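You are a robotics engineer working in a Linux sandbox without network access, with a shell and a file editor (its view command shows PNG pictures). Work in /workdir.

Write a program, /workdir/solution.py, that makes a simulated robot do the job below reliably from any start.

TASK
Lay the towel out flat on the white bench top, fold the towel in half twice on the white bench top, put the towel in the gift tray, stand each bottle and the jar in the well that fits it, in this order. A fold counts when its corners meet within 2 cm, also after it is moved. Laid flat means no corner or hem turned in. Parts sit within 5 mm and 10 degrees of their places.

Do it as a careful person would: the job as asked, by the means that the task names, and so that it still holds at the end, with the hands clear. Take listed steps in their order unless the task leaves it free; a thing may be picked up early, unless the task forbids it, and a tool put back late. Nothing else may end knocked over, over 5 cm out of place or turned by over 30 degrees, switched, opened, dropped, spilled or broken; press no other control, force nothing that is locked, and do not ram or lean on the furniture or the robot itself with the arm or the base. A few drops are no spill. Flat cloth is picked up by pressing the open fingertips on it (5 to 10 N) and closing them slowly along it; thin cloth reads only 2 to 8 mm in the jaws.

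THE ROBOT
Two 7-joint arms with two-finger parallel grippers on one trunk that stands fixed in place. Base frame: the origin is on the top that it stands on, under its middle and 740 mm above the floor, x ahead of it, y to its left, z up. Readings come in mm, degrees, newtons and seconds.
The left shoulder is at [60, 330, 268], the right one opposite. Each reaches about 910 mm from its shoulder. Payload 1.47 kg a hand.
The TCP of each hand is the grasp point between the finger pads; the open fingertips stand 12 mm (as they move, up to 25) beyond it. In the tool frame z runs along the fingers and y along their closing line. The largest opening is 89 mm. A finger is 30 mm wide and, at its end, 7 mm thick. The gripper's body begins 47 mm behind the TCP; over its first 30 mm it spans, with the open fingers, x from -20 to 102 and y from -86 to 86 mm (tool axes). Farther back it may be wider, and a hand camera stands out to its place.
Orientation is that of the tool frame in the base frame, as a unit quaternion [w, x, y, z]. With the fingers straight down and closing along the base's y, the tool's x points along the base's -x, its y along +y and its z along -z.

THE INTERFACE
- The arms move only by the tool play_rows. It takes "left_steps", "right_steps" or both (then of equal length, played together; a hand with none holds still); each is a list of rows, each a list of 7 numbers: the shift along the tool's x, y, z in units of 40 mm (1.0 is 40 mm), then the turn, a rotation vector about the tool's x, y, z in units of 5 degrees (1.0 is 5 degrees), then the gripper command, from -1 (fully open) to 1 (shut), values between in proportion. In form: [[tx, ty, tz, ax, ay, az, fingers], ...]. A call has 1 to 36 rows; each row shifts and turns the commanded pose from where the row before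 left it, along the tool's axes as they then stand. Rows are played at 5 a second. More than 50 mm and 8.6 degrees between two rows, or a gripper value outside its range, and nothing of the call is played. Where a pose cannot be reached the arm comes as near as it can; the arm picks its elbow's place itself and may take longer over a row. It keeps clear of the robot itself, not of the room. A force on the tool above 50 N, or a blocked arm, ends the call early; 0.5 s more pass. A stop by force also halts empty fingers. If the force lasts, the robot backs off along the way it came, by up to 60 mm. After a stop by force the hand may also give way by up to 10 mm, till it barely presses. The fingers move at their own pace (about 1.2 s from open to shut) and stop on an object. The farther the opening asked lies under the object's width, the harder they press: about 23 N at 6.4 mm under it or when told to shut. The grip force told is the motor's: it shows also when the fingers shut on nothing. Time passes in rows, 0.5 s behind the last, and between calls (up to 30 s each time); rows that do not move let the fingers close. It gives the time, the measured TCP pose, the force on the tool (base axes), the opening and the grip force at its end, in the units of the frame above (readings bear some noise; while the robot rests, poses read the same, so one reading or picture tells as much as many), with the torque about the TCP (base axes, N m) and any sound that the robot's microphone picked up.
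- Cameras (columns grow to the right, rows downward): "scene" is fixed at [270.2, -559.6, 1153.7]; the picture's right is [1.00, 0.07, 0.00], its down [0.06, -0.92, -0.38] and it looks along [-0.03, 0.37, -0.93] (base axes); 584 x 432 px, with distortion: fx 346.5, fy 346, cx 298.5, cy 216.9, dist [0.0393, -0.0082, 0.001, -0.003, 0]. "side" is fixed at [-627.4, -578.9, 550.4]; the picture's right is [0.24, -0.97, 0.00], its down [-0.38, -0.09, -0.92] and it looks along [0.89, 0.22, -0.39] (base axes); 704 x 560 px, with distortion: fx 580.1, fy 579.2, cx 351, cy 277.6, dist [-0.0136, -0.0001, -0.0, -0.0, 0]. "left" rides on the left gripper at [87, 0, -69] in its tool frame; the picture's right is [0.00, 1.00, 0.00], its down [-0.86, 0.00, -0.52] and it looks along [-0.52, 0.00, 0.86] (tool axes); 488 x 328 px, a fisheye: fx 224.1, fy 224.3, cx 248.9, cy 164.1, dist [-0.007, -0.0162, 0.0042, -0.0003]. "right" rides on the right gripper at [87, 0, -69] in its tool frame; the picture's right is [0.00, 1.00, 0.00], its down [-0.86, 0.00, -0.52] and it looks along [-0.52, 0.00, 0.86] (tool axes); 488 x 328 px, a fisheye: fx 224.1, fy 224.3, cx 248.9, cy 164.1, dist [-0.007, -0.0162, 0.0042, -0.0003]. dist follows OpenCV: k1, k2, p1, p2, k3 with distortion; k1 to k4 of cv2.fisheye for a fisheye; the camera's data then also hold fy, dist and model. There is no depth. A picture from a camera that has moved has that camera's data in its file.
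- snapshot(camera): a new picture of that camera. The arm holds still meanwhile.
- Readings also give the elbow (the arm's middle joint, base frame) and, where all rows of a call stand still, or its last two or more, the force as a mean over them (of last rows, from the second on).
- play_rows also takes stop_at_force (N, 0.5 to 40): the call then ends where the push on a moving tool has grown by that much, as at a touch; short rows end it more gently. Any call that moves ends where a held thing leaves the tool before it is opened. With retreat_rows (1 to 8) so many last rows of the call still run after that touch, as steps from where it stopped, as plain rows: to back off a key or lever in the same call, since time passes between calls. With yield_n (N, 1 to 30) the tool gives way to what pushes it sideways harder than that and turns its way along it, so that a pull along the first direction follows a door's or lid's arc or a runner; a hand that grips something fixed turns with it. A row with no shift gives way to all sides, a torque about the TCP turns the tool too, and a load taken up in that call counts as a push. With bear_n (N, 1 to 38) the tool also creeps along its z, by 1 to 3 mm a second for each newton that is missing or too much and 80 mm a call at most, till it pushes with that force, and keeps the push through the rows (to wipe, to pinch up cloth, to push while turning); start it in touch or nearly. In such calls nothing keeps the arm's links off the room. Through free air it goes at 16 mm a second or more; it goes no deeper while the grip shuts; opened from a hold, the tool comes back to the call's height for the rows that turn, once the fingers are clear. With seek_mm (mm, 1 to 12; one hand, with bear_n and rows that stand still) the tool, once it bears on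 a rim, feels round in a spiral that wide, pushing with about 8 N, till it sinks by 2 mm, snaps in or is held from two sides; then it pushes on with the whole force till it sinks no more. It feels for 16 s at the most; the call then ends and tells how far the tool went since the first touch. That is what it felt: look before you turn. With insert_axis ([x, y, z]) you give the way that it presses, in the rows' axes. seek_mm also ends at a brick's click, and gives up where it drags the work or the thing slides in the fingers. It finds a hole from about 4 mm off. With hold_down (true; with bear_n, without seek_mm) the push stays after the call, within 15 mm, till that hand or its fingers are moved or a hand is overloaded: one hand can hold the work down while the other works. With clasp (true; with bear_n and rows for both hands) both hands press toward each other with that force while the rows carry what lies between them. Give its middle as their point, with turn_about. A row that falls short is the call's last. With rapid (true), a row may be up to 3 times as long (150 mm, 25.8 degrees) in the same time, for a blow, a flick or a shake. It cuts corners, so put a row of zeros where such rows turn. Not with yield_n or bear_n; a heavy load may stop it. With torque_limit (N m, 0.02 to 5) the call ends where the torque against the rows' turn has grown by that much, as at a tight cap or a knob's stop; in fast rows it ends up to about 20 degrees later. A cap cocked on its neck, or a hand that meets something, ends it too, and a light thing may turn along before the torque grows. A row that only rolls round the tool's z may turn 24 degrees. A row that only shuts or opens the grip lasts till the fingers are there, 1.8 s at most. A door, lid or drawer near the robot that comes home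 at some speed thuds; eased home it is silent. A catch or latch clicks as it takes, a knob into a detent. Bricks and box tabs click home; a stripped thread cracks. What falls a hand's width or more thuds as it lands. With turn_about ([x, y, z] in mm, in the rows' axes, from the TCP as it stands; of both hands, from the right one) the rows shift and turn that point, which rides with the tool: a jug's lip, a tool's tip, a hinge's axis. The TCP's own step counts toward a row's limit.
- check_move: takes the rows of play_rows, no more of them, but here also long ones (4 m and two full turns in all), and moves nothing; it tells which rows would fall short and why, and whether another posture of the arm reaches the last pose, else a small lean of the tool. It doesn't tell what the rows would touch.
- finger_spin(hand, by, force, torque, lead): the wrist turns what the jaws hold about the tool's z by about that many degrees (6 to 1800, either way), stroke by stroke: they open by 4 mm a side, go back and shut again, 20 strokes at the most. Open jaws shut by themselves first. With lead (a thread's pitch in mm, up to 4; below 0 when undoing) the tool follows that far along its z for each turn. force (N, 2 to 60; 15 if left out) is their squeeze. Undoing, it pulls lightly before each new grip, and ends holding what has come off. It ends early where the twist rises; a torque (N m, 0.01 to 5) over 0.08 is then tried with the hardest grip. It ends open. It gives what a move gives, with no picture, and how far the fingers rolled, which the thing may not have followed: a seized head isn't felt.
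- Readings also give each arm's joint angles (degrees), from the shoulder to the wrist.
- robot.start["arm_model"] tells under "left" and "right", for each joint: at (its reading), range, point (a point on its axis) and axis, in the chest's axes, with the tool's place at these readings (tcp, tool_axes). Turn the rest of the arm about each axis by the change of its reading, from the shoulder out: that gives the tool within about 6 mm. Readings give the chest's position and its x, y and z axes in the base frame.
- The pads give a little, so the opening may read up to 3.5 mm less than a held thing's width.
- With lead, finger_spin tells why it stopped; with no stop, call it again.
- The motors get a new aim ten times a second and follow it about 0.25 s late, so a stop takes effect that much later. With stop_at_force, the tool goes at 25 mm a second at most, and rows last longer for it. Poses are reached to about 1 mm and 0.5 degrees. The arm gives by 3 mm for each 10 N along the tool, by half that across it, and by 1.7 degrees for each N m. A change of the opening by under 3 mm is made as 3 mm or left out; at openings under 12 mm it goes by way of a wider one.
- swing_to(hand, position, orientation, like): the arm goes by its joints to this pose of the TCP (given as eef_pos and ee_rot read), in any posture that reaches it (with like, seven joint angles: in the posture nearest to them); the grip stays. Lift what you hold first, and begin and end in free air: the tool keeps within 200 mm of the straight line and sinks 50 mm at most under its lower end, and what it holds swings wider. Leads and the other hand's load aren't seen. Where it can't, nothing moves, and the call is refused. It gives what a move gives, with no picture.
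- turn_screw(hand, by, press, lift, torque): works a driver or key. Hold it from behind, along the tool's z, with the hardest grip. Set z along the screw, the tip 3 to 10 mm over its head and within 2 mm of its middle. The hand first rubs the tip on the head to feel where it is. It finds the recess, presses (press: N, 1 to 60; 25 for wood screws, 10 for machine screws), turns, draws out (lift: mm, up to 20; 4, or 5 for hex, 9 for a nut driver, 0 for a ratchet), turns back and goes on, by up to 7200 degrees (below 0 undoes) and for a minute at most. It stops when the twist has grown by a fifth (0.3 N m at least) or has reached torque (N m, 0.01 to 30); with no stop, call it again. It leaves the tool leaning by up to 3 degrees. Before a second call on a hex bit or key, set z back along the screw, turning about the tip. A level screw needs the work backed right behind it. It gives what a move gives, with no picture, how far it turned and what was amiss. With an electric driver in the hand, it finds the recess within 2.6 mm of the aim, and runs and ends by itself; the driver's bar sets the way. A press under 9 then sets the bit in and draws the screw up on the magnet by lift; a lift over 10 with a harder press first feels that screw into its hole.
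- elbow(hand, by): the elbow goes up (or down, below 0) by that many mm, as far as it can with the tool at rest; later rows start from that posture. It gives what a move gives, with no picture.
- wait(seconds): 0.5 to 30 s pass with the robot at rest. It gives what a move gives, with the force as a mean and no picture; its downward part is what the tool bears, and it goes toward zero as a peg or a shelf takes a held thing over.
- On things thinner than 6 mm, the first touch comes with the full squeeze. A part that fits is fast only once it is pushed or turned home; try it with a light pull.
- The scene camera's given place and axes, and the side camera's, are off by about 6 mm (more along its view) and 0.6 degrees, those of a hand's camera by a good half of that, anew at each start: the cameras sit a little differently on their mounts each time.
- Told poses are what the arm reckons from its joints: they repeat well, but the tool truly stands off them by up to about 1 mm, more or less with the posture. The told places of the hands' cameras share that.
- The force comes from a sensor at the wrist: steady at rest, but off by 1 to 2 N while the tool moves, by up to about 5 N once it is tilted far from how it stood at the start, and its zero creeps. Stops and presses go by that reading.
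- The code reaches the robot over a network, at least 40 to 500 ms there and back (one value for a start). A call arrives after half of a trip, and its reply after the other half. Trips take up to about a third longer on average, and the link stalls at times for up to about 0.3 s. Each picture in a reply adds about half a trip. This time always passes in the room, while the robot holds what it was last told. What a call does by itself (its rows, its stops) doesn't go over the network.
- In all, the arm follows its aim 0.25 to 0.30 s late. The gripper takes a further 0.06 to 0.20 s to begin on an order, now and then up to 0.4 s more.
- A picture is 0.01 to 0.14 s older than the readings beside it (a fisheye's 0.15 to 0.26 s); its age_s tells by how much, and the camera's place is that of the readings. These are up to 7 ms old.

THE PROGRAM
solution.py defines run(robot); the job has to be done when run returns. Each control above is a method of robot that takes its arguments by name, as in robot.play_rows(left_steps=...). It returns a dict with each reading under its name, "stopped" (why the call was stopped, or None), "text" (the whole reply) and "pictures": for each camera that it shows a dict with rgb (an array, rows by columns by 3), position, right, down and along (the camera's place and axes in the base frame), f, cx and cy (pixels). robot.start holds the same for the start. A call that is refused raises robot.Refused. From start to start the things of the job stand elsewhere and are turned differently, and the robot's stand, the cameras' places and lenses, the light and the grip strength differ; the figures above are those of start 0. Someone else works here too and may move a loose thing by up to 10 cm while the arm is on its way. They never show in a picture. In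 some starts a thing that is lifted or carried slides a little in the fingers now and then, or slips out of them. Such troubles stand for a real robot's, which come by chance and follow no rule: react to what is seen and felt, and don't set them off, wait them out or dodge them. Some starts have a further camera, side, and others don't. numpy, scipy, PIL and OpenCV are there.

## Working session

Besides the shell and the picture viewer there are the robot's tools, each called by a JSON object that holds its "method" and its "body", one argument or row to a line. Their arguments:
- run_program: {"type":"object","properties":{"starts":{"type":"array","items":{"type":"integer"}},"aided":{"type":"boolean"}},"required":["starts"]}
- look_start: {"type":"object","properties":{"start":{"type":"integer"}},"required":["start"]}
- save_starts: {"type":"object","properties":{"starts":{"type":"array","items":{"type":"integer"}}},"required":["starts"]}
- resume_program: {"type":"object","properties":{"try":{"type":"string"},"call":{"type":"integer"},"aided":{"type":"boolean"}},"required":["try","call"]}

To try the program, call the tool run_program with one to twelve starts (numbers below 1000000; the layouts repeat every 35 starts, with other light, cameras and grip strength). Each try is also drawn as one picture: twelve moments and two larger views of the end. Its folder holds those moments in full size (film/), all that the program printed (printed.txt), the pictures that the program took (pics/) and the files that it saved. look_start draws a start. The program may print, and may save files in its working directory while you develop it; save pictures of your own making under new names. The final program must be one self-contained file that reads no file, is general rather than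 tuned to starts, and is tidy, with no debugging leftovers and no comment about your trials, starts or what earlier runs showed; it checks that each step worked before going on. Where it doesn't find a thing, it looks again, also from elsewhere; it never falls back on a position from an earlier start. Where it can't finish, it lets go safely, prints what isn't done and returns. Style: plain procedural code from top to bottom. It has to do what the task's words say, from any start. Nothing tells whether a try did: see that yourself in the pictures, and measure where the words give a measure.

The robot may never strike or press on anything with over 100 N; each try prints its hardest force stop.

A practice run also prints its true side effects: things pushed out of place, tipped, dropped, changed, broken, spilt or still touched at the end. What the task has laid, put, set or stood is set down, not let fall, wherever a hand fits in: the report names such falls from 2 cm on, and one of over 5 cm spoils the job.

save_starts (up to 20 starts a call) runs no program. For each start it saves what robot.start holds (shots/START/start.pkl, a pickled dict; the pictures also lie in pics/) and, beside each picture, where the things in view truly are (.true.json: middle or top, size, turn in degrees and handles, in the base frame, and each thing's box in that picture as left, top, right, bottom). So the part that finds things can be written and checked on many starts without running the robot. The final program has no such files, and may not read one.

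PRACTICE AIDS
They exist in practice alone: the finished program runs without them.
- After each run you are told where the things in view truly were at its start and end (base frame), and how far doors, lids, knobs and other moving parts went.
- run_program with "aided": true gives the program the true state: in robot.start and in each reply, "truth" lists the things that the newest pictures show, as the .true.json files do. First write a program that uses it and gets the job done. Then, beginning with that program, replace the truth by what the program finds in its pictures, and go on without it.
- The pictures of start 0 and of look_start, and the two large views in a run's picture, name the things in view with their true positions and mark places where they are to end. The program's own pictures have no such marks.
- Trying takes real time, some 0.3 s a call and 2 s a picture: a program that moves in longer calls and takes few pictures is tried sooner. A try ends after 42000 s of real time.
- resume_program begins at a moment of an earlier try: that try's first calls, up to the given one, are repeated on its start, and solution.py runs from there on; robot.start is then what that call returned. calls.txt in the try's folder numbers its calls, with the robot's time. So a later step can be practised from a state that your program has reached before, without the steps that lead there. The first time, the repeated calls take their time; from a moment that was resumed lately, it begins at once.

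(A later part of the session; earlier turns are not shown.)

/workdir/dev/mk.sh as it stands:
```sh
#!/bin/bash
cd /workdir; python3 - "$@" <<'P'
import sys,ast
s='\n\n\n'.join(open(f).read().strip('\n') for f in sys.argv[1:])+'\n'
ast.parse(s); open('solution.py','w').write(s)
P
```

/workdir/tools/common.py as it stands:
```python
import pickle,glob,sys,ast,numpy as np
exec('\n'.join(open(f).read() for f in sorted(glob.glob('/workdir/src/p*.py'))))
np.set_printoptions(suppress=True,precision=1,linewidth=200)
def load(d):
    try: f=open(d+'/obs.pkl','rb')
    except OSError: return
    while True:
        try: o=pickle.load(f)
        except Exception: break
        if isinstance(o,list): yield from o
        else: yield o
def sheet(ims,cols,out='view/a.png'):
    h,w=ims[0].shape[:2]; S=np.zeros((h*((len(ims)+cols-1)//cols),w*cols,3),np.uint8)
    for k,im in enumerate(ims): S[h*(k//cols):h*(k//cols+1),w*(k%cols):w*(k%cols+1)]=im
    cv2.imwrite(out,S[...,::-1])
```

```bash
cd /workdir && cat src/p8_containers.py
```

```text
# ---------------------------------------------------------------- finding the containers

PIVOT = (23.0, 36.0)    # the point of a leaning container that is over its well's middle: from its foot, and its height


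def well_of(name):
    return np.array([*to_base(known["tray"], *known["wells"][name]), known["tray"][2] + 90])


def floors_under(name, point):
    """The heights on which a container may rest at a point: its well, the bench, or else the block, towel or bay."""
    along, across = to_frame(known["tray"], point)
    if np.linalg.norm(point[:2] - well_of(name)[:2]) < 6:
        return [TRAY_FLOOR]
    if abs(along) > TRAY_SHAPE[0] / 2 + 10 or abs(across) > TRAY_SIDE + 10:
        return [0.0]
    return [TRAY_HEIGHT] if along > BAY_END else [TRAY_HEIGHT, TRAY_FLOOR + 2]


def leaning(name, cap):
    """The state of a container that leans out of its well with its cap over a point, or None if that is too far."""
    kind, off = CONTAINERS[name], cap[:2] - well_of(name)[:2]
    sine = np.linalg.norm(off) / (kind["height"] - kind["skirt"] / 2 - PIVOT[0])
    if sine > 1.1:
        return None
    return {"frame": np.array([*cap[:2], heading(off)]), "floor": TRAY_HEIGHT, "lying": 0,
            "lean": np.degrees(np.arcsin(min(sine, 0.8)))}


def container_in(pic, name, near, floors):
    """A container's state, or None: its frame, the height it rests on, its width and tilt if it lies, or its lean."""
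    for floor in floors:
        frame = cap_in(pic, name, near, 200, floor)
        if frame is not None:
            return {"frame": frame, "floor": floor, "lying": 0}
    cap = cap_in(pic, name, near, 30, TRAY_FLOOR, rough=True)
    frame = tilted_jar_in(pic, cap) if name == "jar" and cap is not None else None
    if frame is not None:
        return leaning(name, cap) or {"frame": frame, "floor": floors[0], "lying": 46, "tilt": 50}
    frame, width = lying_in(pic, name, near, 200, floors[0])
    if width:
        return {"frame": frame, "floor": floors[0], "lying": width, "tilt": 90}
    return None if cap is None else leaning(name, cap)


def stands_upright(pic, name, found):
    """Whether a picture from aside puts a container's cap at the same place, as it does only at the height assumed."""
    seen = cap_in(pic, name, found["frame"][:2], 40, found["floor"])
    return found["floor"] <= TRAY_FLOOR if seen is None else np.linalg.norm((seen - found["frame"])[:2]) < 5


def look_at_container(name, point):
    """How a container near a point stands or lies, seen from close above it, or None. Its neighbours are noted too."""
    for _ in range(3):
        aside = leaning(name, point) and look_at_tray()
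        floors, yaws = floors_under(name, point), bearing("right", point) + np.arange(-150, 151, 30)
        pic = look_down(point[:2], floors[0] + CONTAINERS[name]["height"] + 200, yaws, ["right"])[1]
        for other, found in known["containers"].items():
            if other != name and not found["lying"] and not found["floor"]:
                seen = cap_in(pic, other, found["frame"][:2], 130)
                if seen is not None and np.linalg.norm(seen[:2] - pic["position"][:2]) < 170:
                    found["frame"] = seen
        found = container_in(pic, name, point[:2], floors)
        if not found:
            return None
        if np.linalg.norm(found["frame"][:2] - point[:2]) < 20 and floors_under(name, found["frame"]) == floors:
            if not aside or found["lying"] or found["floor"] == TRAY_FLOOR and in_its_well(name):
                return found
            states = (container_in(pic, name, point[:2], [floor]) for floor in floors)
            upright = (state for state in states if state and not state["lying"] and stands_upright(aside, name, state))
            return next(upright, None) or leaning(name, found["frame"])
        point = found["frame"]
    return None


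def container_guesses(name):
    """Places where a container may be: where it was, then what the fixed camera and views from above show."""
    if name in known["containers"]:
        yield known["containers"][name]["frame"]
    for view in None, (0, -200), None, (0, 60), (-220, -130), (170, -150), None, (-220, 60), (0, 350), (-420, -130):
        if view is None:
            pic, point, half = picture("scene"), known["bench"][:2], 760
        else:
            point, half = to_base(known["tray"], *view), 330
            pic = look_down(point, 430, bearing("right", point) + np.arange(-120, 121, 40), ["right"])[1]
        yield cap_in(pic, name, point, half, rough=True)
        yield lying_in(pic, name, point, half)[0]


def find_container(name):
    """Note how a container stands or lies. False if it is not to be seen."""
    for guess in container_guesses(name):
        found = None if guess is None else look_at_container(name, guess)
        if found:
            known["containers"][name] = found
            return True
    known["containers"].pop(name, None)
    return False


def in_its_well(name):
    found = known["containers"].get(name)
    return bool(found) and found["floor"] == TRAY_FLOOR and not found["lying"]


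# ---------------------------------------------------------------- planning how to take a container
# A plan has the grip, the width between the jaws, how far the container reaches under the TCP (hold) and round it, the
# hand's turn at the well (seat) and a spare pose on the bench. With no seat, it is set down there to be taken anew.

HAND_RISE = 120.0       # a hand raised by this much from a grip passes over the containers
CARRY_FOOT = 44.0       # the height of a carried container's foot, unless another is in its way
LANE = 145.0            # how far from the tray's middle line containers are carried past it
JAW_PLAY = 16.0         # how much wider than a container the jaws are opened
RIGHTING = (-25, 65)    # the hand's pitch when it takes a lying container and when it has stood it up


def hand_points(gap):
    """Points all over the fingers, their links, the body, the camera and the wrist, in the tool frame."""
    boxes = [(-15, 15, gap / 2, gap / 2 + 12, -15, 25), (-16, 16, gap / 2, gap / 2 + 28, -47, -15),
             (-20, 20, 0, 86, -77, -47), (20, 102, 0, 30, -90, -47), (-45, 45, 0, 45, -280, -77)]
    points = np.array([point for box in boxes for point in itertools.product(
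        *(np.linspace(low, high, min(int((high - low) / 15) + 2, 7)) for low, high in zip(box[::2], box[1::2])))])
    return np.vstack([points, points * [1, -1, 1]])


def off_the_column(p, radius=260):
    """A pose of the right hand, moved forward if it is nearer to its column than this."""
    x, y = SHOULDER["right"][:2]
    return np.array([max(p[0], x + np.sqrt(radius ** 2 - (p[1] - y) ** 2)), *p[1:]]) if abs(p[1] - y) < radius else p


def others_than(name):
    """The other containers as upright cylinders: middle, radius and the height of the top."""
    for other, found in known["containers"].items():
        sizes = CONTAINERS[other]["body"][0], CONTAINERS[other]["height"]
        breadth, height = sizes[::-1] if found["lying"] else sizes
        if other != name:
            yield found["frame"][:2], breadth / 2 + 2, found["floor"] + height


def margin_at(name, p, width):
    """How far the right hand, open round a container, stays from the limits of reach, the tray and the others."""
    above, points = at_height(p, p[2] + HAND_RISE), p[:3] + hand_points(width + JAW_PLAY) @ tool_axes(p[3:]).T
    along, across = to_frame(known["tray"], points)
    off_tray = np.max([abs(along) - TRAY_SHAPE[0] / 2, abs(across) - TRAY_SIDE, points[:, 2] - TRAY_HEIGHT], axis=0)
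    sideways = abs(np.sin(np.radians(p[3] - bearing("right", p))))
    return min(way_margin({"right": [p, above, off_the_column(above)]}),
               np.linalg.norm(p[:2] - SHOULDER["right"][:2]) - 90 - 65 * sideways, 5 * off_tray.min(),
               *(np.maximum(np.linalg.norm(points[:, :2] - middle, axis=1) - radius, points[:, 2] - top).min()
                 for middle, radius, top in others_than(name)))


def free_spot(name):
    """A frame beside the tray, near a container, at which the hand can both take it lying and stand it up."""
    def worth(frame):
        room = [margin_at(name, pose(frame, 38, frame[2], pitch), 46) for pitch in RIGHTING]
        room += [np.linalg.norm(frame[:2] - middle) - radius - 60 for middle, radius, _ in others_than(name)]
        return min(20, *room) - np.linalg.norm(frame[:2] - known["containers"][name]["frame"][:2]) / 40

    points = [to_base(known["tray"], along, across)
              for across in (-185, 220, 320) for along in (-100, -30, 40, 110, 220)]
    frames = [np.array([*point, bearing("right", point) + turn]) for point in points for turn in (105, -105)]
    return max(frames, key=worth)


def over_well(well, turn, hold, pitch):
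    return pose(well, TRAY_FLOOR + hold, unwound("right", well, well[2] + turn), pitch)


def plans_for_standing(name):
    def width_at(turn):
        return kind["body"][0] if is_round(name) else abs(direction(turn)) @ kind["body"][1::-1]

    kind, found, well, spot = CONTAINERS[name], known["containers"][name], well_of(name), free_spot(name)
    point = found["frame"][:2]
    for pitch in (0, -12, 12, -24, 24, -33):
        hold = kind["grip"] + 15 * abs(np.sin(np.radians(pitch)))
        seats = {turn: margin_at(name, over_well(well, turn, hold, pitch), width_at(turn))
                 for turn in range(0, 360, 15 if is_round(name) else 90)}
        spare = max((pose(spot, hold, bearing("right", spot) + turn, pitch) for turn in (0, 45, -45, 90, -90)),
                    key=lambda p: min(margin_at(name, p, 46), 15))
        for turn in range(0, 360, 15):
            grip = pose(point, found["floor"] + hold, unwound("right", point, found["frame"][2] + turn), pitch)
            margin = margin_at(name, grip, width_at(turn))
            cost = abs(pitch) / 5 + width_at(turn) / 6 + abs(grip[3] - bearing("right", point)) / 100
            plan = {"grip": grip, "width": width_at(turn), "hold": hold, "round": 24, "spare": spare}
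            yield {**plan, "margin": margin, "cost": cost + 40, "seat": None}
            if turn in seats:
                seat = max((other for other in seats if is_round(name) or (other - turn) % 180 == 0),
                           key=lambda other: min(seats[other], 15) - abs(wrap(2 * other)) / 90
                           - abs(unwound("right", well, well[2] + other) - grip[3]) / 200)
                yield {**plan, "margin": min(margin, seats[seat]), "cost": cost, "seat": seat}


def plans_for_lying(name):
    """Plans that stand a lying container up or, where there is no room for that, lay it down on the free bench.

    A round one in the bay rolls down beside the towel, where only upright fingers get deep enough.
    """
    kind, found, spot = CONTAINERS[name], known["containers"][name], free_spot(name)
    frame, height = found["frame"], max(32, kind["body"][1] / 2 + 14)
    sunk = is_round(name) and found["tilt"] == 90 and len(floors_under(name, frame)) > 1
    hands = [(0, 0), (180, 0)] if sunk else [(0, RIGHTING[0]), *itertools.product((0, 180), (0, 15, -15))]
    for (turn, pitch), off in itertools.product(hands, (0, 20, -20)):
        if abs(off) < kind["height"] / 4:
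            righting = turn == 0 and pitch + found["tilt"] <= RIGHTING[1]
            point, z = to_base(frame, off + 10 * righting, 0), 0.88 * found["floor"] + height - 4 * sunk
            grip = pose(point, z, unwound("right", point, frame[2] + turn), pitch)
            spare = pose(spot, kind["height"] / 2 + off + 10, spot[2], pitch + found["tilt"]) if righting \
                else pose(spot, height, unwound("right", spot, spot[2] + turn), pitch)
            yield {"grip": grip, "width": found["lying"], "hold": max(spare[2], height), "round": 70, "spare": spare,
                   "seat": None, "margin": margin_at(name, grip, found["lying"]), "cost": abs(off) / 4 - 30 * righting}


def plans_for_leaning(name):
    """Plans that take a container out of the well in which it leans and stand it upright on the free bench."""
    kind, found, spot = CONTAINERS[name], known["containers"][name], free_spot(name)
    toward, (up, out) = found["frame"][2], (kind["grip"] - PIVOT[0]) * direction(found["lean"])
    point = well_of(name)[:2] + out * direction(toward)
    for (turn, sense), part in itertools.product(((0, 1), (180, -1)), (0, 0.5, 1)):
        grip = pose(point, PIVOT[1] + up, unwound("right", point, toward + turn), -sense * part * found["lean"])
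        spare = pose(spot, kind["grip"], unwound("right", spot, spot[2] + turn), grip[4] + sense * found["lean"])
        yield {"grip": grip, "width": kind["body"][0], "hold": kind["grip"] + 10, "round": 50, "spare": spare,
               "seat": None, "margin": margin_at(name, grip, kind["body"][0]), "cost": -5 * part}


def has_fallen(name):
    return bool(known["containers"][name]["lying"] or "lean" in known["containers"][name])


def plans_for(name):
    """The plans by which a container can be taken, the best first."""
    found = known["containers"][name]
    planner = plans_for_lying if found["lying"] else plans_for_leaning if "lean" in found else plans_for_standing
    plans = [plan for plan in planner(name) if plan["margin"] > -5]
    return sorted(plans, key=lambda plan: plan["cost"] - min(plan["margin"], 15))


def readiness(name):
    """0 if a container cannot be taken, 1 if it must be set aside, 2 if it can go to its well, 3 if it has fallen."""
    return max((3 if has_fallen(name) else 1 + (plan["seat"] is not None) for plan in plans_for(name)), default=0)


# ---------------------------------------------------------------- standing the containers in their wells

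def still_held(name):
    return gap_of("right") > max(CONTAINERS[name]["body"][1] - 5, known["gap"]["right"] + 2)


def cap_depth(pic, name):
    """How far under the TCP a picture shows the lower edge of a held container's cap. Sliding makes it grow."""
    kind, hand = CONTAINERS[name], pose_of("right")
    depths = kind["grip"] + kind["skirt"] - kind["height"] + np.arange(-6, 40, 0.5)
    face = np.tile(to_base(hand[[0, 1, 3]], kind["cap"][0] / 2, np.arange(-6, 7)), (len(depths), 1, 1))
    colour = sample(pic, tint(pic, kind["colour"]), face, hand[2] - depths[:, None, None]).max(1)
    ended = colour < 0.35 * np.maximum.accumulate(colour) - 0.05
    return depths[ended].min(initial=depths[-1])


def take_container(name, plans):
    """Grip a container by the first of these plans that the arm can follow, and lift it. Returns that plan, or None."""
    kind, found = CONTAINERS[name], known["containers"][name]
    for plan in plans[:12]:
        grip = plan["grip"]
        hover, above = at_height(grip, found["floor"] + kind["height"] + 48), at_height(grip, grip[2] + HAND_RISE)
        travel({"right": off_the_column(above)}, {"right": WIDEST})
        if reachable("right", [above, hover, grip]):
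            break
    else:
        raise Trouble(f"the {name} is out of reach")
    go({"right": [above, hover]})
    top = found["floor"] + kind["height"]
    taken = has_fallen(name) or cap_colour(picture("right"), name, grid(found["frame"], 8, 2), top).mean() > 0.7
    if taken:
        go({"right": [hover] * 2}, {"right": plan["width"] + JAW_PLAY})
        move({"right": [grip]}, step=10, stop_at_force=3)
        taken = pose_of("right")[2] < grip[2] + 8
    if taken:
        set_fingers({"right": kind["body"][1] - 7}, 6)
        taken = still_held(name) and (plan["seat"] is None or abs(gap_of("right") - plan["width"] + 1) < 4)
        if not taken:
            set_fingers({"right": plan["width"] + JAW_PLAY}, 3)
    held = pose_of("right")
    if taken:
        cap = cap_depth(picture("right"), name)
        go({"right": [at_height(held, held[2] + 20)]}, step=15)
        return {**plan, "ahead": to_frame(held[[0, 1, 3]], found["frame"])[0], "cap": cap}
    go({"right": [at_height(held, above[2]), off_the_column(above)]}, step=25)
    return None


def carry(name, plan, stops):
    """Carry a container through these poses, no higher than it and the hand need to pass over the other containers."""
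    way = in_rows({"right": [pose_of("right")] * 2 + stops}, 25)["right"]
    load = np.column_stack([plan["round"] * direction(np.arange(0, 360, 30)).T, np.full(12, -plan["hold"])])
    heights = np.full(len(way), plan["hold"] + CARRY_FOOT)
    for k, p in enumerate(way):
        points = np.vstack([hand_points(plan["width"]) @ tool_axes(p[3:]).T, load, load * [0.5, 0.5, 1]])
        for middle, radius, top in others_than(name):
            near = points[np.linalg.norm(p[:2] + points[:, :2] - middle, axis=1) < radius + 12]
            heights[k] = max(heights[k], top + 15 - near[:, 2].min(initial=np.inf))
    way[:, 2] = maximum_filter1d(heights, 3)
    go({"right": list(way)}, step=26)


def way_round_tray(goal):
    """The right hand's stops on its way to a pose beyond the wells: off its column, then along the tray's side."""
    tray, start = known["tray"], pose_of("right")
    along, across = to_frame(tray, start)
    if along < -TRAY_SHAPE[0] / 2 and abs(across) < LANE:
        beside = pose(to_base(tray, -140, LANE * np.sign(across - to_frame(tray, SHOULDER["right"])[1])), *start[2:])
        start = beside if way_margin({"right": [start, off_the_column(beside)]}) > 0 else start
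    start = off_the_column(start)
    along, across = to_frame(tray, start)
    corner = pose(to_base(tray, WELLS_ALONG + 70, LANE * np.sign(across)), *goal[2:])
    needed = abs(across) > 90 and along < WELLS_ALONG + 60 and way_margin({"right": [corner]}) > 5
    return [start, corner, goal] if needed else [start, goal]


def held_as_taken(pic, name, plan):
    return still_held(name) and cap_depth(pic, name) < plan["cap"] + 6


def look_at_well(name, plan):
    """Carry a container past the tray's end and see that its well is where it was. False if it slid on the way."""
    for _ in range(3):
        well = well_of(name)
        view = over_well(well, plan["seat"], plan["hold"] + CARRY_FOOT, plan["grip"][4])
        camera = view[:3] + tool_axes(view[3:]) @ CAMERA_ON_TOOL
        ahead = (camera[2] - TRAY_HEIGHT) * np.tan(np.radians(view[4] - 8))
        view[:2] += well[:2] - camera[:2] - ahead * direction(view[3])
        view[:2] += 75 * np.sin(np.radians(known["tray"][2] - view[3])) * direction(view[3] + 90)
        views = [view + part * np.array([*(well[:2] - view[:2]), 0, 0, 0, 0]) for part in (0, 0.3, 0.6, 1)]
        carry(name, plan, way_round_tray(next((p for p in views if way_margin({"right": [p]}) > 5), views[-1])))
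        pic = picture("right")
        if not held_as_taken(pic, name, plan):
            return False
        seen = well_in(pic, name)
        if seen is not None and np.linalg.norm(seen[:2] - well[:2]) < 4.5:
            break
        go({"right": [at_height(pose_of("right"), 260)]}, step=25)
        frame = tray_in(picture("right"), known["tray"][:2], 330)
        known["tray"] = search_tray() if frame is None else frame
    return True


def seat_container(name, plan):
    """Lower a held container into its well, feeling for it if need be. True if it went in; it is then let go."""
    if not look_at_well(name, plan):
        return False
    seated, tray = over_well(well_of(name), plan["seat"], plan["hold"], plan["grip"][4]), known["tray"]
    seated[:2] -= plan["ahead"] * direction(seated[3])
    beyond = to_frame(tray, pose_of("right"))[0] - WELLS_ALONG
    carry(name, plan, [pose(seated[:2] + off * direction(tray[2]), *seated[2:]) for off in (beyond, min(beyond, 30))])
    if not held_as_taken(picture("right"), name, plan):
        return False
    carry(name, plan, [seated])
    if still_held(name):
        move({"right": [at_height(seated, seated[2] - 4)]}, step=4, stop_at_force=3)
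    if 8 < pose_of("right")[2] - seated[2] < 24 and held_as_taken(picture("right"), name, plan):
        down = -tool_axes(seated[3:])[2]
        play({"right": np.tile(pose_of("right"), (5, 1))}, bear_n=8, seek_mm=4, insert_axis=down.tolist())
    if not still_held(name) or pose_of("right")[2] > seated[2] + 8:
        return False
    known["containers"][name] = {"frame": well_of(name), "floor": TRAY_FLOOR, "lying": 0}
    set_fingers({"right": gap_of("right") + JAW_PLAY}, 4)
    return True


def set_aside(name, plan):
    """Set a held container down on the free bench."""
    spare = plan["spare"]
    carry(name, plan, [off_the_column(pose_of("right")), spare])
    if still_held(name):
        move({"right": [at_height(spare, spare[2] - 12)]}, step=5, stop_at_force=3)
        known["containers"][name] = {"frame": spare[[0, 1, 3]], "floor": 0.0, "lying": 0}
        set_fingers({"right": gap_of("right") + JAW_PLAY}, 4)


def transfer(name, plans):
    """Take a container, bring it to its well or else to the free bench, and raise the hand. True if it was taken."""
    plan = take_container(name, plans)
    if plan and plan["seat"] is None:
        set_aside(name, plan)
    elif plan and not seat_container(name, plan) and still_held(name):
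        set_aside(name, {**plan, "hold": plan["hold"] + 30})
    go({"right": [at_height(pose_of("right"), max(pose_of("right")[2], 190))]}, step=25)
    return plan is not None


def draw_from_tray(name):
    """Press the shut fingertips on a container that lies against the tray and draw it away."""
    found = known["containers"][name]
    along, across = to_frame(known["tray"], found["frame"])
    beside = abs(across) - TRAY_SIDE > abs(along) - TRAY_SHAPE[0] / 2
    away = known["tray"][2] + (90 * np.sign(across) if beside else 90 - 90 * np.sign(along))
    point = found["frame"][:2] - 8 * direction(away)
    top = max((pose(point, 80, unwound("right", point, away + turn)) for turn in (0, 180)),
              key=lambda p: margin_at(name, p, 0))
    if way_margin({"right": [top]}) < 0:
        raise Trouble(f"the {name} is out of reach")
    travel({"right": at_height(top, SAFE_Z)}, {"right": 0})
    go({"right": [top]}, step=25)
    move({"right": [at_height(top, 45)]}, step=5, stop_at_force=2)
    top = pose_of("right")
    move({"right": [top, top, pose(point + 45 * direction(away), *top[2:])]}, step=5, bear_n=3)
    go({"right": [at_height(pose_of("right"), SAFE_Z)]}, step=25)


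def stand_containers():
    """Stand the containers in their wells, if possible in an order in which none passes over a tall one."""
    look_at_tray()
    for name in reversed(CONTAINERS):
        find_container(name)
    misses = dict.fromkeys(CONTAINERS, 0)
    for _ in range(20):
        waiting = [name for name in CONTAINERS
                   if name in known["containers"] and not in_its_well(name) and misses[name] < 3]
        if not waiting:
            break
        name = max(waiting, key=readiness)
        if not find_container(name) or in_its_well(name):
            continue
        plans = plans_for(name)
        misses[name] = 0 if plans and transfer(name, plans) else misses[name] + 1
        if not plans and known["containers"][name]["lying"] and not known["containers"][name]["floor"]:
            draw_from_tray(name)
        find_container(name)
    missing = [name for name in CONTAINERS if not in_its_well(name)]
    if missing:
        raise Trouble(f"not in its well: the {' and the '.join(missing)}")
    return True
```

```bash
cd /workdir && dev/mk.sh src/p*.py && cp solution.py dev/solution_128.py && rm -rf dev/src_128 && cp -r src dev/src_128 && wc -l solution.py && grep -nE "truth|open\(|pickle|log\(" solution.py; awk 'length>120' solution.py | wc -l; python3 -m pyflakes solution.py 2>&1 | head -3
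```

```text
2108 solution.py
1597:    outline, light = np.column_stack(to_frame(packet, towel["outline"])), np.log(balanced(pic).sum(-1) + 0.1)
0
python3.13: No module named pyflakes
```

{"method": "run_program", "body": {
  "starts": [489,464,420,421,423,424,425,426,427,428,430,431]
}}

```text
start 489: the program ran to its end; ended at 1039 s after 477 calls; force stops 0; side effects: none; picture: runs/128_start489/film.png
truly, at the start (base frame, mm): towel middle [137.0, 114.0, 20.0], its own corners [[198.0, 91.0, 3.0], [144.0, 203.0, 4.0], [-9.0, 67.0, 3.0], [240.0, 44.0, 23.0]], 27% lying open; white bench top top [262.0, -92.0, 0.0], turned -45.0 degrees; tray top [515.0, -334.0, 5.0], turned -45.0 degrees; round conditioner bottle middle [623.0, -504.0, 44.0], turned 139.0 degrees; small shampoo bottle middle [737.0, -365.0, 51.0], turned -10.0 degrees; small mask jar middle [381.0, -573.0, 23.0], turned -168.0 degrees; gift tray middle [537.0, -311.0, 13.0], turned -45.0 degrees
truly, at the end (base frame, mm): towel middle [440.0, -220.0, 17.0], its own corners [[427.0, -99.0, 23.0], [422.0, -110.0, 27.0], [420.0, -97.0, 8.0], [423.0, -98.0, 14.0]], 26% lying open; white bench top top [262.0, -92.0, 0.0], turned -45.0 degrees; tray top [441.0, -217.0, 5.0], turned -26.0 degrees; round conditioner bottle middle [458.0, -33.0, 49.0], turned 51.0 degrees; small shampoo bottle middle [509.0, -60.0, 56.0], turned -27.0 degrees; small mask jar middle [573.0, -91.0, 28.0], turned -162.0 degrees

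start 464: the program ran to its end; ended at 1368 s after 537 calls; force stops 0; side effects: none; picture: runs/128_start464/film.png
truly, at the start (base frame, mm): towel middle [199.0, 30.0, 19.0], its own corners [[236.0, -47.0, 3.0], [250.0, 94.0, 3.0], [53.0, 80.0, 4.0], [234.0, -90.0, 17.0]], 29% lying open; white bench top top [332.0, -163.0, 0.0], turned -45.0 degrees; tray top [585.0, -405.0, 5.0], turned -45.0 degrees; round conditioner bottle middle [701.0, -589.0, 44.0], turned -147.0 degrees; small shampoo bottle middle [752.0, -510.0, 51.0], turned -60.0 degrees; small mask jar middle [515.0, -670.0, 23.0], turned 40.0 degrees
truly, at the end (base frame, mm): towel middle [588.0, -405.0, 17.0], its own corners [[610.0, -296.0, 28.0], [614.0, -288.0, 24.0], [613.0, -285.0, 13.0], [603.0, -287.0, 12.0]], 26% lying open; white bench top top [332.0, -163.0, 0.0], turned -45.0 degrees; tray top [586.0, -406.0, 5.0], turned -45.0 degrees; round conditioner bottle middle [660.0, -237.0, 49.0], turned 169.0 degrees; small shampoo bottle middle [704.0, -279.0, 56.0], turned -46.0 degrees; small mask jar middle [754.0, -329.0, 28.0], turned 175.0 degrees

start 420: the program ran to its end; ended at 851 s after 345 calls; force stops 0; side effects: none; picture: runs/128_start420/film.png
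truly, at the start (base frame, mm): towel middle [308.0, 243.0, 20.0], its own corners [[318.0, 175.0, 3.0], [400.0, 269.0, 3.0], [168.0, 341.0, 4.0], [311.0, 125.0, 27.0]], 32% lying open; white bench top top [320.0, -50.0, 0.0], turned -90.0 degrees; tray top [328.0, -400.0, 5.0], turned -90.0 degrees; round conditioner bottle middle [222.0, -576.0, 44.0], turned -48.0 degrees; small shampoo bottle middle [58.0, -514.0, 51.0], turned -62.0 degrees; small mask jar middle [341.0, -605.0, 23.0], turned -178.0 degrees
truly, at the end (base frame, mm): towel middle [326.0, -401.0, 17.0], its own corners [[431.0, -333.0, 10.0], [429.0, -335.0, 16.0], [431.0, -339.0, 21.0], [419.0, -343.0, 29.0]], 26% lying open; white bench top top [320.0, -50.0, 0.0], turned -90.0 degrees; tray top [328.0, -401.0, 5.0], turned -90.0 degrees; round conditioner bottle middle [500.0, -335.0, 49.0], turned -78.0 degrees; small shampoo bottle middle [499.0, -394.0, 56.0], turned -90.0 degrees; small mask jar middle [500.0, -466.0, 28.0], turned 137.0 degrees; gift tray middle [360.0, -401.0, 13.0], turned -90.0 degrees

start 421: the program ran to its end; ended at 569 s after 255 calls; force stops 0; side effects: none; picture: runs/128_start421/film.png
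truly, at the start (base frame, mm): towel middle [343.0, 206.0, 21.0], its own corners [[339.0, 125.0, 3.0], [431.0, 224.0, 3.0], [228.0, 314.0, 3.0], [323.0, 92.0, 18.0]], 30% lying open; white bench top top [320.0, -50.0, 0.0], turned -90.0 degrees; tray top [328.0, -400.0, 5.0], turned -90.0 degrees; round conditioner bottle middle [441.0, -579.0, 44.0], turned -88.0 degrees; small shampoo bottle middle [271.0, -600.0, 51.0], turned 162.0 degrees; small mask jar middle [68.0, -519.0, 23.0], turned 73.0 degrees
truly, at the end (base frame, mm): towel middle [329.0, -399.0, 17.0], its own corners [[429.0, -328.0, 8.0], [431.0, -331.0, 13.0], [433.0, -334.0, 19.0], [418.0, -337.0, 32.0]], 26% lying open; white bench top top [320.0, -50.0, 0.0], turned -90.0 degrees; tray top [328.0, -400.0, 5.0], turned -90.0 degrees; round conditioner bottle middle [501.0, -333.0, 49.0], turned -149.0 degrees; small shampoo bottle middle [499.0, -395.0, 56.0], turned 90.0 degrees; small mask jar middle [501.0, -465.0, 28.0], turned 73.0 degrees; gift tray middle [360.0, -400.0, 13.0], turned -90.0 degrees

start 423: the program ran to its end; ended at 540 s after 249 calls; force stops 0; side effects: none; picture: runs/128_start423/film.png
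truly, at the start (base frame, mm): towel middle [362.0, 227.0, 22.0], its own corners [[327.0, 157.0, 3.0], [436.0, 237.0, 3.0], [309.0, 350.0, 3.0], [362.0, 127.0, 31.0]], 26% lying open; white bench top top [320.0, -50.0, 0.0], turned -90.0 degrees; tray top [328.0, -400.0, 5.0], turned -90.0 degrees; round conditioner bottle middle [480.0, -643.0, 44.0], turned -29.0 degrees; small shampoo bottle middle [244.0, -614.0, 51.0], turned 88.0 degrees; small mask jar middle [76.0, -543.0, 23.0], turned 83.0 degrees
truly, at the end (base frame, mm): towel middle [330.0, -400.0, 16.0], its own corners [[433.0, -333.0, 14.0], [432.0, -329.0, 8.0], [425.0, -340.0, 26.0], [432.0, -334.0, 20.0]], 26% lying open; white bench top top [320.0, -50.0, 0.0], turned -90.0 degrees; tray top [328.0, -400.0, 5.0], turned -90.0 degrees; round conditioner bottle middle [500.0, -334.0, 49.0], turned -89.0 degrees; small shampoo bottle middle [500.0, -394.0, 56.0], turned 90.0 degrees; small mask jar middle [500.0, -464.0, 28.0], turned 74.0 degrees; gift tray middle [360.0, -400.0, 13.0], turned -90.0 degrees

start 424: the program ran to its end; ended at 634 s after 264 calls; force stops 0; side effects: none; picture: runs/128_start424/film.png
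truly, at the start (base frame, mm): towel middle [363.0, 371.0, 19.0], its own corners [[389.0, 316.0, 3.0], [444.0, 416.0, 3.0], [225.0, 452.0, 3.0], [351.0, 237.0, 4.0]], 33% lying open; white bench top top [320.0, 150.0, 0.0], turned -90.0 degrees; tray top [328.0, -200.0, 5.0], turned -90.0 degrees; round conditioner bottle middle [426.0, -450.0, 44.0], turned 12.0 degrees; small shampoo bottle middle [576.0, -286.0, 51.0], turned 63.0 degrees; small mask jar middle [82.0, -226.0, 23.0], turned -134.0 degrees; gift tray middle [360.0, -200.0, 13.0], turned -90.0 degrees
truly, at the end (base frame, mm): towel middle [328.0, -200.0, 17.0], its own corners [[421.0, -138.0, 30.0], [427.0, -133.0, 27.0], [429.0, -131.0, 15.0], [428.0, -128.0, 9.0]], 26% lying open; white bench top top [320.0, 150.0, 0.0], turned -90.0 degrees; tray top [328.0, -200.0, 5.0], turned -90.0 degrees; round conditioner bottle middle [501.0, -134.0, 49.0], turned -63.0 degrees; small shampoo bottle middle [500.0, -194.0, 56.0], turned 92.0 degrees; small mask jar middle [500.0, -264.0, 28.0], turned -74.0 degrees

start 425: the program ran to its end; ended at 837 s after 356 calls; force stops 0; side effects: none; picture: runs/128_start425/film.png
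truly, at the start (base frame, mm): towel middle [287.0, 369.0, 22.0], its own corners [[300.0, 303.0, 3.0], [367.0, 406.0, 3.0], [157.0, 461.0, 3.0], [290.0, 246.0, 22.0]], 29% lying open; white bench top top [320.0, 150.0, 0.0], turned -90.0 degrees; tray top [328.0, -200.0, 5.0], turned -90.0 degrees; round conditioner bottle middle [429.0, -357.0, 44.0], turned -66.0 degrees; small shampoo bottle middle [394.0, -431.0, 51.0], turned -5.0 degrees; small mask jar middle [273.0, -396.0, 23.0], turned 118.0 degrees; gift tray middle [360.0, -200.0, 13.0], turned -90.0 degrees
truly, at the end (base frame, mm): towel middle [327.0, -200.0, 17.0], its own corners [[432.0, -137.0, 19.0], [420.0, -138.0, 26.0], [429.0, -134.0, 8.0], [430.0, -138.0, 14.0]], 26% lying open; white bench top top [320.0, 150.0, 0.0], turned -90.0 degrees; tray top [329.0, -199.0, 5.0], turned -90.0 degrees; round conditioner bottle middle [502.0, -135.0, 49.0], turned -6.0 degrees; small shampoo bottle middle [501.0, -193.0, 56.0], turned -90.0 degrees; small mask jar middle [501.0, -264.0, 28.0], turned 88.0 degrees

start 426: the program ran to its end; ended at 415 s after 199 calls; force stops 0; side effects: none; picture: runs/128_start426/film.png
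truly, at the start (base frame, mm): towel middle [294.0, 435.0, 21.0], its own corners [[304.0, 374.0, 3.0], [376.0, 472.0, 3.0], [191.0, 531.0, 3.0], [293.0, 311.0, 19.0]], 29% lying open; white bench top top [320.0, 150.0, 0.0], turned -90.0 degrees; tray top [328.0, -200.0, 5.0], turned -90.0 degrees; round conditioner bottle middle [555.0, -405.0, 44.0], turned -63.0 degrees; small shampoo bottle middle [310.0, -354.0, 51.0], turned 33.0 degrees; small mask jar middle [55.0, -176.0, 23.0], turned 53.0 degrees; gift tray middle [360.0, -200.0, 13.0], turned -90.0 degrees
truly, at the end (base frame, mm): towel middle [327.0, -203.0, 17.0], its own corners [[424.0, -132.0, 14.0], [423.0, -136.0, 8.0], [421.0, -143.0, 33.0], [422.0, -128.0, 23.0]], 26% lying open; white bench top top [320.0, 150.0, 0.0], turned -90.0 degrees; tray top [326.0, -201.0, 5.0], turned -90.0 degrees; round conditioner bottle middle [498.0, -133.0, 49.0], turned -135.0 degrees; small shampoo bottle middle [497.0, -195.0, 56.0], turned 91.0 degrees; small mask jar middle [499.0, -263.0, 28.0], turned 54.0 degrees

start 427: the program ran to its end; ended at 1801 s after 706 calls; force stops 0; side effects: none; picture: runs/128_start427/film.png
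truly, at the start (base frame, mm): towel middle [340.0, 318.0, 22.0], its own corners [[337.0, 243.0, 3.0], [427.0, 339.0, 4.0], [243.0, 426.0, 3.0], [338.0, 195.0, 22.0]], 27% lying open; white bench top top [320.0, 50.0, 0.0], turned -90.0 degrees; tray top [328.0, -300.0, 5.0], turned -90.0 degrees; round conditioner bottle middle [301.0, -519.0, 44.0], turned -167.0 degrees; small shampoo bottle middle [201.0, -483.0, 51.0], turned 133.0 degrees; small mask jar middle [462.0, -464.0, 23.0], turned -17.0 degrees; gift tray middle [360.0, -300.0, 13.0], turned -90.0 degrees
truly, at the end (base frame, mm): towel middle [327.0, -306.0, 17.0], its own corners [[432.0, -245.0, 19.0], [419.0, -248.0, 26.0], [430.0, -236.0, 8.0], [434.0, -244.0, 13.0]], 26% lying open; white bench top top [320.0, 50.0, 0.0], turned -90.0 degrees; tray top [328.0, -306.0, 5.0], turned -90.0 degrees; round conditioner bottle middle [499.0, -241.0, 49.0], turned 149.0 degrees; small shampoo bottle middle [500.0, -301.0, 56.0], turned 91.0 degrees; small mask jar middle [499.0, -370.0, 28.0], turned -92.0 degrees

start 428: the program ran to its end; ended at 501 s after 232 calls; force stops 0; side effects: none; picture: runs/128_start428/film.png
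truly, at the start (base frame, mm): towel middle [360.0, 309.0, 20.0], its own corners [[383.0, 256.0, 3.0], [437.0, 364.0, 3.0], [189.0, 365.0, 4.0], [379.0, 187.0, 10.0]], 33% lying open; white bench top top [320.0, 150.0, 0.0], turned -90.0 degrees; tray top [328.0, -200.0, 5.0], turned -90.0 degrees; round conditioner bottle middle [216.0, -357.0, 44.0], turned -5.0 degrees; small shampoo bottle middle [426.0, -423.0, 51.0], turned -136.0 degrees; small mask jar middle [330.0, -387.0, 23.0], turned -105.0 degrees; gift tray middle [360.0, -200.0, 13.0], turned -90.0 degrees
truly, at the end (base frame, mm): towel middle [327.0, -200.0, 16.0], its own corners [[428.0, -132.0, 9.0], [430.0, -135.0, 14.0], [431.0, -133.0, 20.0], [416.0, -140.0, 32.0]], 26% lying open; white bench top top [320.0, 150.0, 0.0], turned -90.0 degrees; tray top [328.0, -200.0, 5.0], turned -90.0 degrees; round conditioner bottle middle [499.0, -132.0, 49.0], turned -79.0 degrees; small shampoo bottle middle [501.0, -194.0, 56.0], turned -88.0 degrees; small mask jar middle [500.0, -262.0, 28.0], turned 135.0 degrees

start 430: the program ran to its end; ended at 1115 s after 464 calls; force stops 0; side effects: none; picture: runs/128_start430/film.png
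truly, at the start (base frame, mm): towel middle [265.0, 341.0, 21.0], its own corners [[268.0, 257.0, 3.0], [357.0, 360.0, 4.0], [165.0, 452.0, 3.0], [229.0, 219.0, 17.0]], 28% lying open; white bench top top [320.0, 150.0, 0.0], turned -90.0 degrees; tray top [328.0, -200.0, 5.0], turned -90.0 degrees; round conditioner bottle middle [411.0, -377.0, 44.0], turned 1.0 degrees; small shampoo bottle middle [289.0, -393.0, 51.0], turned -80.0 degrees; small mask jar middle [201.0, -412.0, 23.0], turned -58.0 degrees; gift tray middle [360.0, -200.0, 13.0], turned -90.0 degrees
truly, at the end (base frame, mm): towel middle [327.0, -200.0, 17.0], its own corners [[425.0, -132.0, 8.0], [425.0, -135.0, 13.0], [434.0, -137.0, 18.0], [421.0, -136.0, 25.0]], 26% lying open; white bench top top [320.0, 150.0, 0.0], turned -90.0 degrees; tray top [328.0, -201.0, 5.0], turned -90.0 degrees; round conditioner bottle middle [500.0, -133.0, 49.0], turned -74.0 degrees; small shampoo bottle middle [500.0, -194.0, 56.0], turned -89.0 degrees; small mask jar middle [500.0, -264.0, 28.0], turned -42.0 degrees

start 431: the program ran to its end; ended at 1124 s after 485 calls; force stops 0; side effects: none; picture: runs/128_start431/film.png
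truly, at the start (base frame, mm): towel middle [310.0, 239.0, 20.0], its own corners [[343.0, 174.0, 3.0], [371.0, 303.0, 3.0], [135.0, 247.0, 5.0], [367.0, 141.0, 28.0]], 32% lying open; white bench top top [320.0, 50.0, 0.0], turned -90.0 degrees; tray top [328.0, -300.0, 5.0], turned -90.0 degrees; round conditioner bottle middle [333.0, -504.0, 44.0], turned -27.0 degrees; small shampoo bottle middle [166.0, -488.0, 51.0], turned -117.0 degrees; small mask jar middle [202.0, -560.0, 23.0], turned -24.0 degrees
truly, at the end (base frame, mm): towel middle [327.0, -302.0, 18.0], its own corners [[429.0, -234.0, 8.0], [428.0, -236.0, 13.0], [430.0, -239.0, 19.0], [415.0, -241.0, 32.0]], 25% lying open; white bench top top [320.0, 50.0, 0.0], turned -90.0 degrees; tray top [328.0, -302.0, 5.0], turned -90.0 degrees; round conditioner bottle middle [499.0, -236.0, 49.0], turned -86.0 degrees; small shampoo bottle middle [501.0, -296.0, 56.0], turned -91.0 degrees; small mask jar middle [501.0, -365.0, 28.0], turned -54.0 degrees
```

```bash
cd /workdir; cmp solution.py dev/solution_128.py && echo same; cat tools/summ2.py | head -40; ls runs/128_start489 runs/128_start489/film; ls runs/128_start489/pics | wc -l; cat runs/128_start*/printed.txt; sed -n 1,5p runs/128_start489/calls.txt
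```

```text
same
import pickle, json, glob, os, numpy as np
for s in range(35):
    d=pickle.load(open(f'shots/{s}/start.pkl','rb'))
    T={}
    for f in glob.glob(f'shots/{s}/pics/*.true.json'):
        for t in json.load(open(f))['things']:
            T[t['name']]=t
    b=T['white bench top']
    f=lambda v:' '.join('%4d'%x for x in v[:2])
    am=d['arm_model']
    print('%2d'%s,len(d['pictures']),'B',f(b['top']),'%4d'%b['yaw'],'T',f(T['tray']['top']),'%4d'%T['tray']['yaw'],'tw',f(T['towel']['centre']),'c',f(T['round conditioner bottle']['centre']),'s',f(T['small shampoo bottle']['centre']),'j',f(T['small mask jar']['centre']),'cam',np.round(d['pictures']['scene']['position']).astype(int), round(d['pictures']['scene']['f']), [n for n in T if n not in ('towel','white bench top','tray','gift tray','round conditioner bottle','small shampoo bottle','small mask jar')], am['left']['point'][0][:2])
runs/128_start489:
calls.txt
film
film.png
pics
printed.txt
solution.py

runs/128_start489/film:
00_0s.png
01_31s.png
02_69s.png
03_112s.png
04_163s.png
05_242s.png
06_395s.png
07_557s.png
08_743s.png
09_767s.png
10_895s.png
11_1039s.png
172
1 0.1 s snapshot
2 3.6 s play_rows
3 5.7 s play_rows
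4 7.1 s play_rows
5 7.2 s snapshot
```

View /workdir/runs/128_start489/film.png

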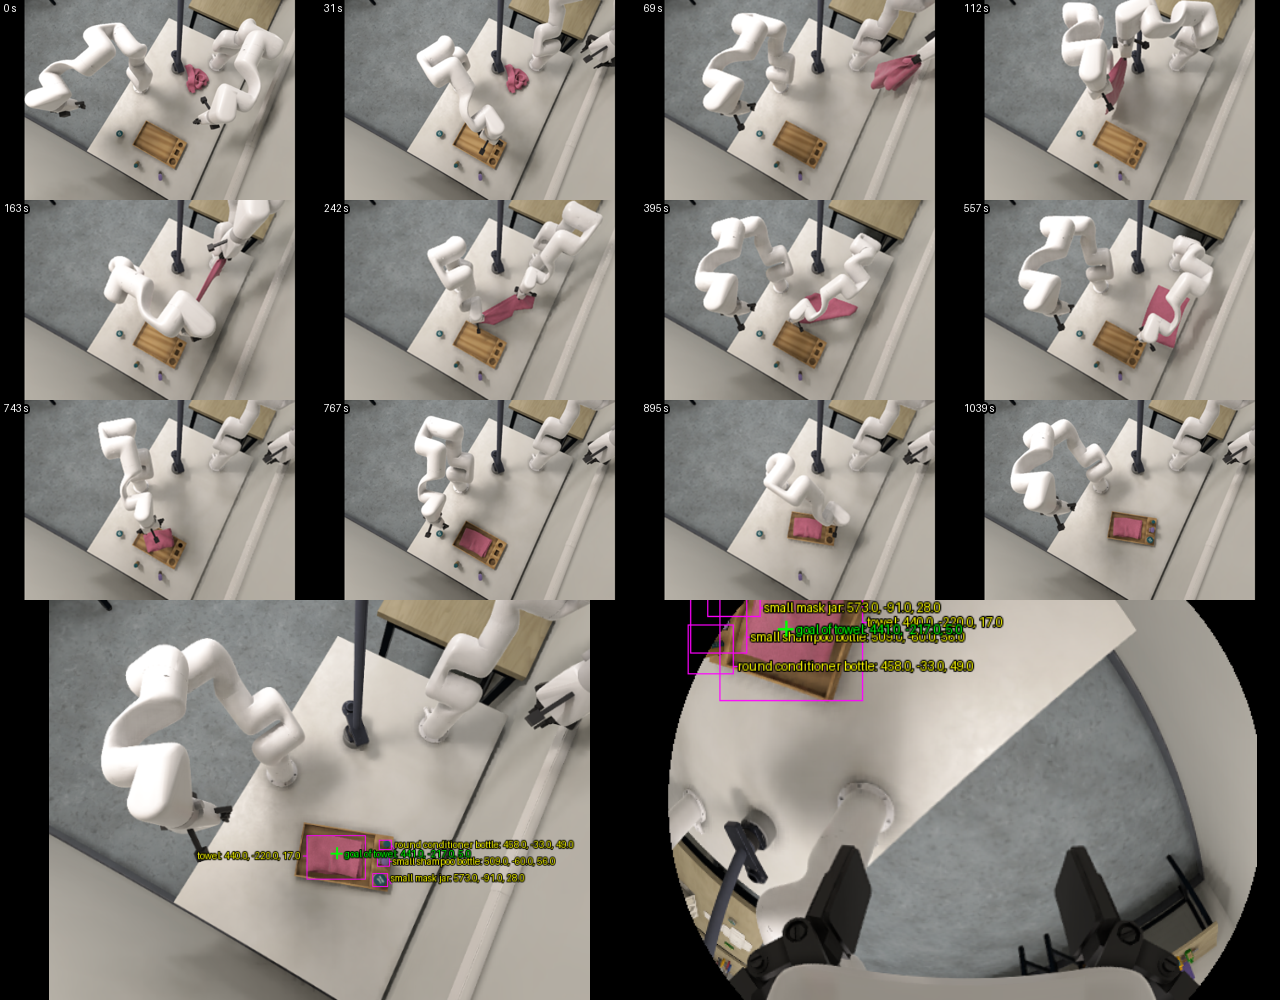

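```bash
cd /workdir && awk '$2>760 && $2<900' runs/128_start489/calls.txt | awk '{printf "%s:%s:%s ", $1,$2,substr($4,1,4)} END{print ""}' | fold -w 220; ls runs/128_start489/pics | grep png | tr '\n' ' ' | fold -w 220; cat tools/pics.py | head -30
```

```text
315:762.1:play 316:762.2:snap 317:762.3:snap 318:766.3:play 319:766.5:snap 320:766.6:snap 321:769.8:play 322:769.9:snap 323:772.3:play 324:772.4:snap 325:775.0:play 326:775.1:chec 327:776.9:play 328:777.0:snap 329:778.9:
play 330:782.7:play 331:784.9:play 332:785.0:snap 333:786.7:play 334:791.4:play 335:791.5:snap 336:796.3:play 337:799.8:play 338:801.4:play 339:803.1:play 340:804.5:play 341:804.6:snap 342:806.9:play 343:807.0:snap 344:8
08.8:play 345:808.9:chec 346:809.9:play 347:811.5:play 348:816.3:play 349:818.3:play 350:818.4:snap 351:819.5:play 352:822.5:play 353:825.4:play 354:827.2:play 355:829.2:play 356:831.1:play 357:831.2:snap 358:832.9:play 
359:832.9:snap 360:839.5:play 361:839.6:chec 362:840.6:play 363:841.6:play 364:846.4:play 365:849.1:play 366:849.1:snap 367:850.2:play 368:854.0:play 369:856.9:play 370:858.8:play 371:860.7:play 372:863.4:play 373:863.4:
snap 374:865.9:play 375:866.1:snap 376:870.9:play 377:871.0:chec 378:872.0:play 379:872.1:snap 380:873.1:play 381:877.0:play 382:879.2:play 383:879.3:snap 384:880.3:play 385:885.0:play 386:885.1:snap 387:887.2:play 388:8
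87.2:snap 389:891.9:play 390:891.9:snap 391:894.0:play 392:894.1:snap 393:895.4:play 394:897.4:play 395:897.5:snap 
000_left.png 000_right.png 000_scene.png 000_side.png 001_scene.png 006_right.png 010_right.png 012_right.png 014_right.png 017_right.png 019_right.png 022_right.png 024_right.png 025_scene.png 028_left.png 058_left.png 
081_right.png 110_right.png 124_left.png 152_right.png 174_right.png 194_right.png 209_left.png 228_left.png 248_right.png 268_left.png 283_left.png 305_right.png 307_right.png 321_right.png 323_right.png 329_right.png 3
37_right.png 340_right.png 350_right.png 356_right.png 358_right.png 360_right.png 361_scene.png 363_right.png 364_scene.png 366_right.png 367_scene.png 369_right.png 371_right.png 375_right.png 379_right.png 382_right.p
ng 388_right.png 390_right.png 398_right.png 405_right.png 407_right.png 414_right.png 422_right.png 424_right.png 428_right.png 432_right.png 435_right.png 437_right.png 439_right.png 441_right.png 445_right.png 450_rig
ht.png 452_right.png 456_right.png 462_right.png 466_right.png 470_right.png 472_right.png 478_right.png 480_right.png 484_right.png 488_right.png 491_right.png 493_right.png 500_right.png 502_right.png 504_right.png 508
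_right.png 512_right.png 515_right.png 517_right.png 523_right.png 525_right.png 527_right.png # pics.py rundir [first last] [cols size R]: top views of the hand pictures of any run (no hooks needed)
exec(open('/workdir/tools/common.py').read())
import json,os
def loadpic(f):
    p=json.load(open(f[:-4]+'.json')); p={k:(np.array(v) if isinstance(v,list) else v) for k,v in p.items()}; p['rgb']=cv2.imread(f)[...,::-1].copy(); p.setdefault('model','plain'); return p
def flat_info(towel):
    corners=[c for c in corners_of(towel) if abs(c["angle"]-90)<25]
    s='n%d ang %s area %.3f'%(len(corners),[int(c['angle']) for c in corners_of(towel)],towel['area']/TOWEL_LONG/TOWEL_SHORT)
    if len(corners)==4:
        tips=np.array([c['tip'] for c in corners]); sides=np.linalg.norm(np.roll(tips,-1,0)-tips,axis=1)
        s+=' sides %s astray %.1f'%(np.int32(sides),max(abs(cv2.pointPolygonTest(tips.astype(np.float32),tuple(p),True)) for p in towel['outline'][::5]))
    return s
if __name__=='__main__':
    d=sys.argv[1]; a=[int(v) for v in sys.argv[2:]]; a+=[22,9999,6,250,290][len(a):]; first,last,cols,sz,R=a
    ims=[]
    for f in sorted(glob.glob(d+'/pics/*_right.png')+glob.glob(d+'/pics/*_left.png'),key=lambda f:int(os.path.basename(f).split('_')[0])):
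        n=int(os.path.basename(f).split('_')[0])
        if not first<=n<=last: continue
        pic=loadpic(f); c=pic['position'][:2]; t=towel_in(pic,c)
        if t is None: continue
        c=t['centre']; r=R if pic['position'][2]>350 else R*0.6; mm=2*r/sz
        im=sample(pic,balanced(pic),grid(c,r,mm),3.)[:sz,:sz]; im=np.ascontiguousarray(np.clip(im*215,0,255).astype(np.uint8).transpose(1,0,2)[::-1,::-1])
        px=lambda q:(int((c[1]+r-q[1])/mm),int((c[0]+r-q[0])/mm))
        if pic['position'][2]>420:
            for q in corners_of(t):
                if q['likeness']>0.08: cv2.putText(im,'%d'%(q['likeness']*10),px(q['tip']-22*direction(q['inward'])+[-8,8]),0,0.4,(0,0,0),1)
            print(n,bool(lies_flat(t)),t['whole'],flat_info(t))
        cv2.putText(im,str(n),(2,12),0,0.42,(0,0,255),1); ims.append(im)
    sheet(ims,cols)
```

```bash
cd /workdir && python3 - <<'P'
import cv2,numpy as np
ns=[369,371,375,379,382,388,390,398,405,407,414,422,424,428,432,435,437,439,441,445]
ims=[]
for n in ns:
    im=cv2.imread('runs/128_start489/pics/%03d_right.png'%n); im=cv2.resize(im,(366,246)); cv2.putText(im,str(n),(4,16),0,0.55,(0,255,255),2); ims.append(im)
cv2.imwrite('view/a.png',np.vstack([np.hstack(ims[i:i+4]) for i in range(0,20,4)]))
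P
```

```text
(no output)
```

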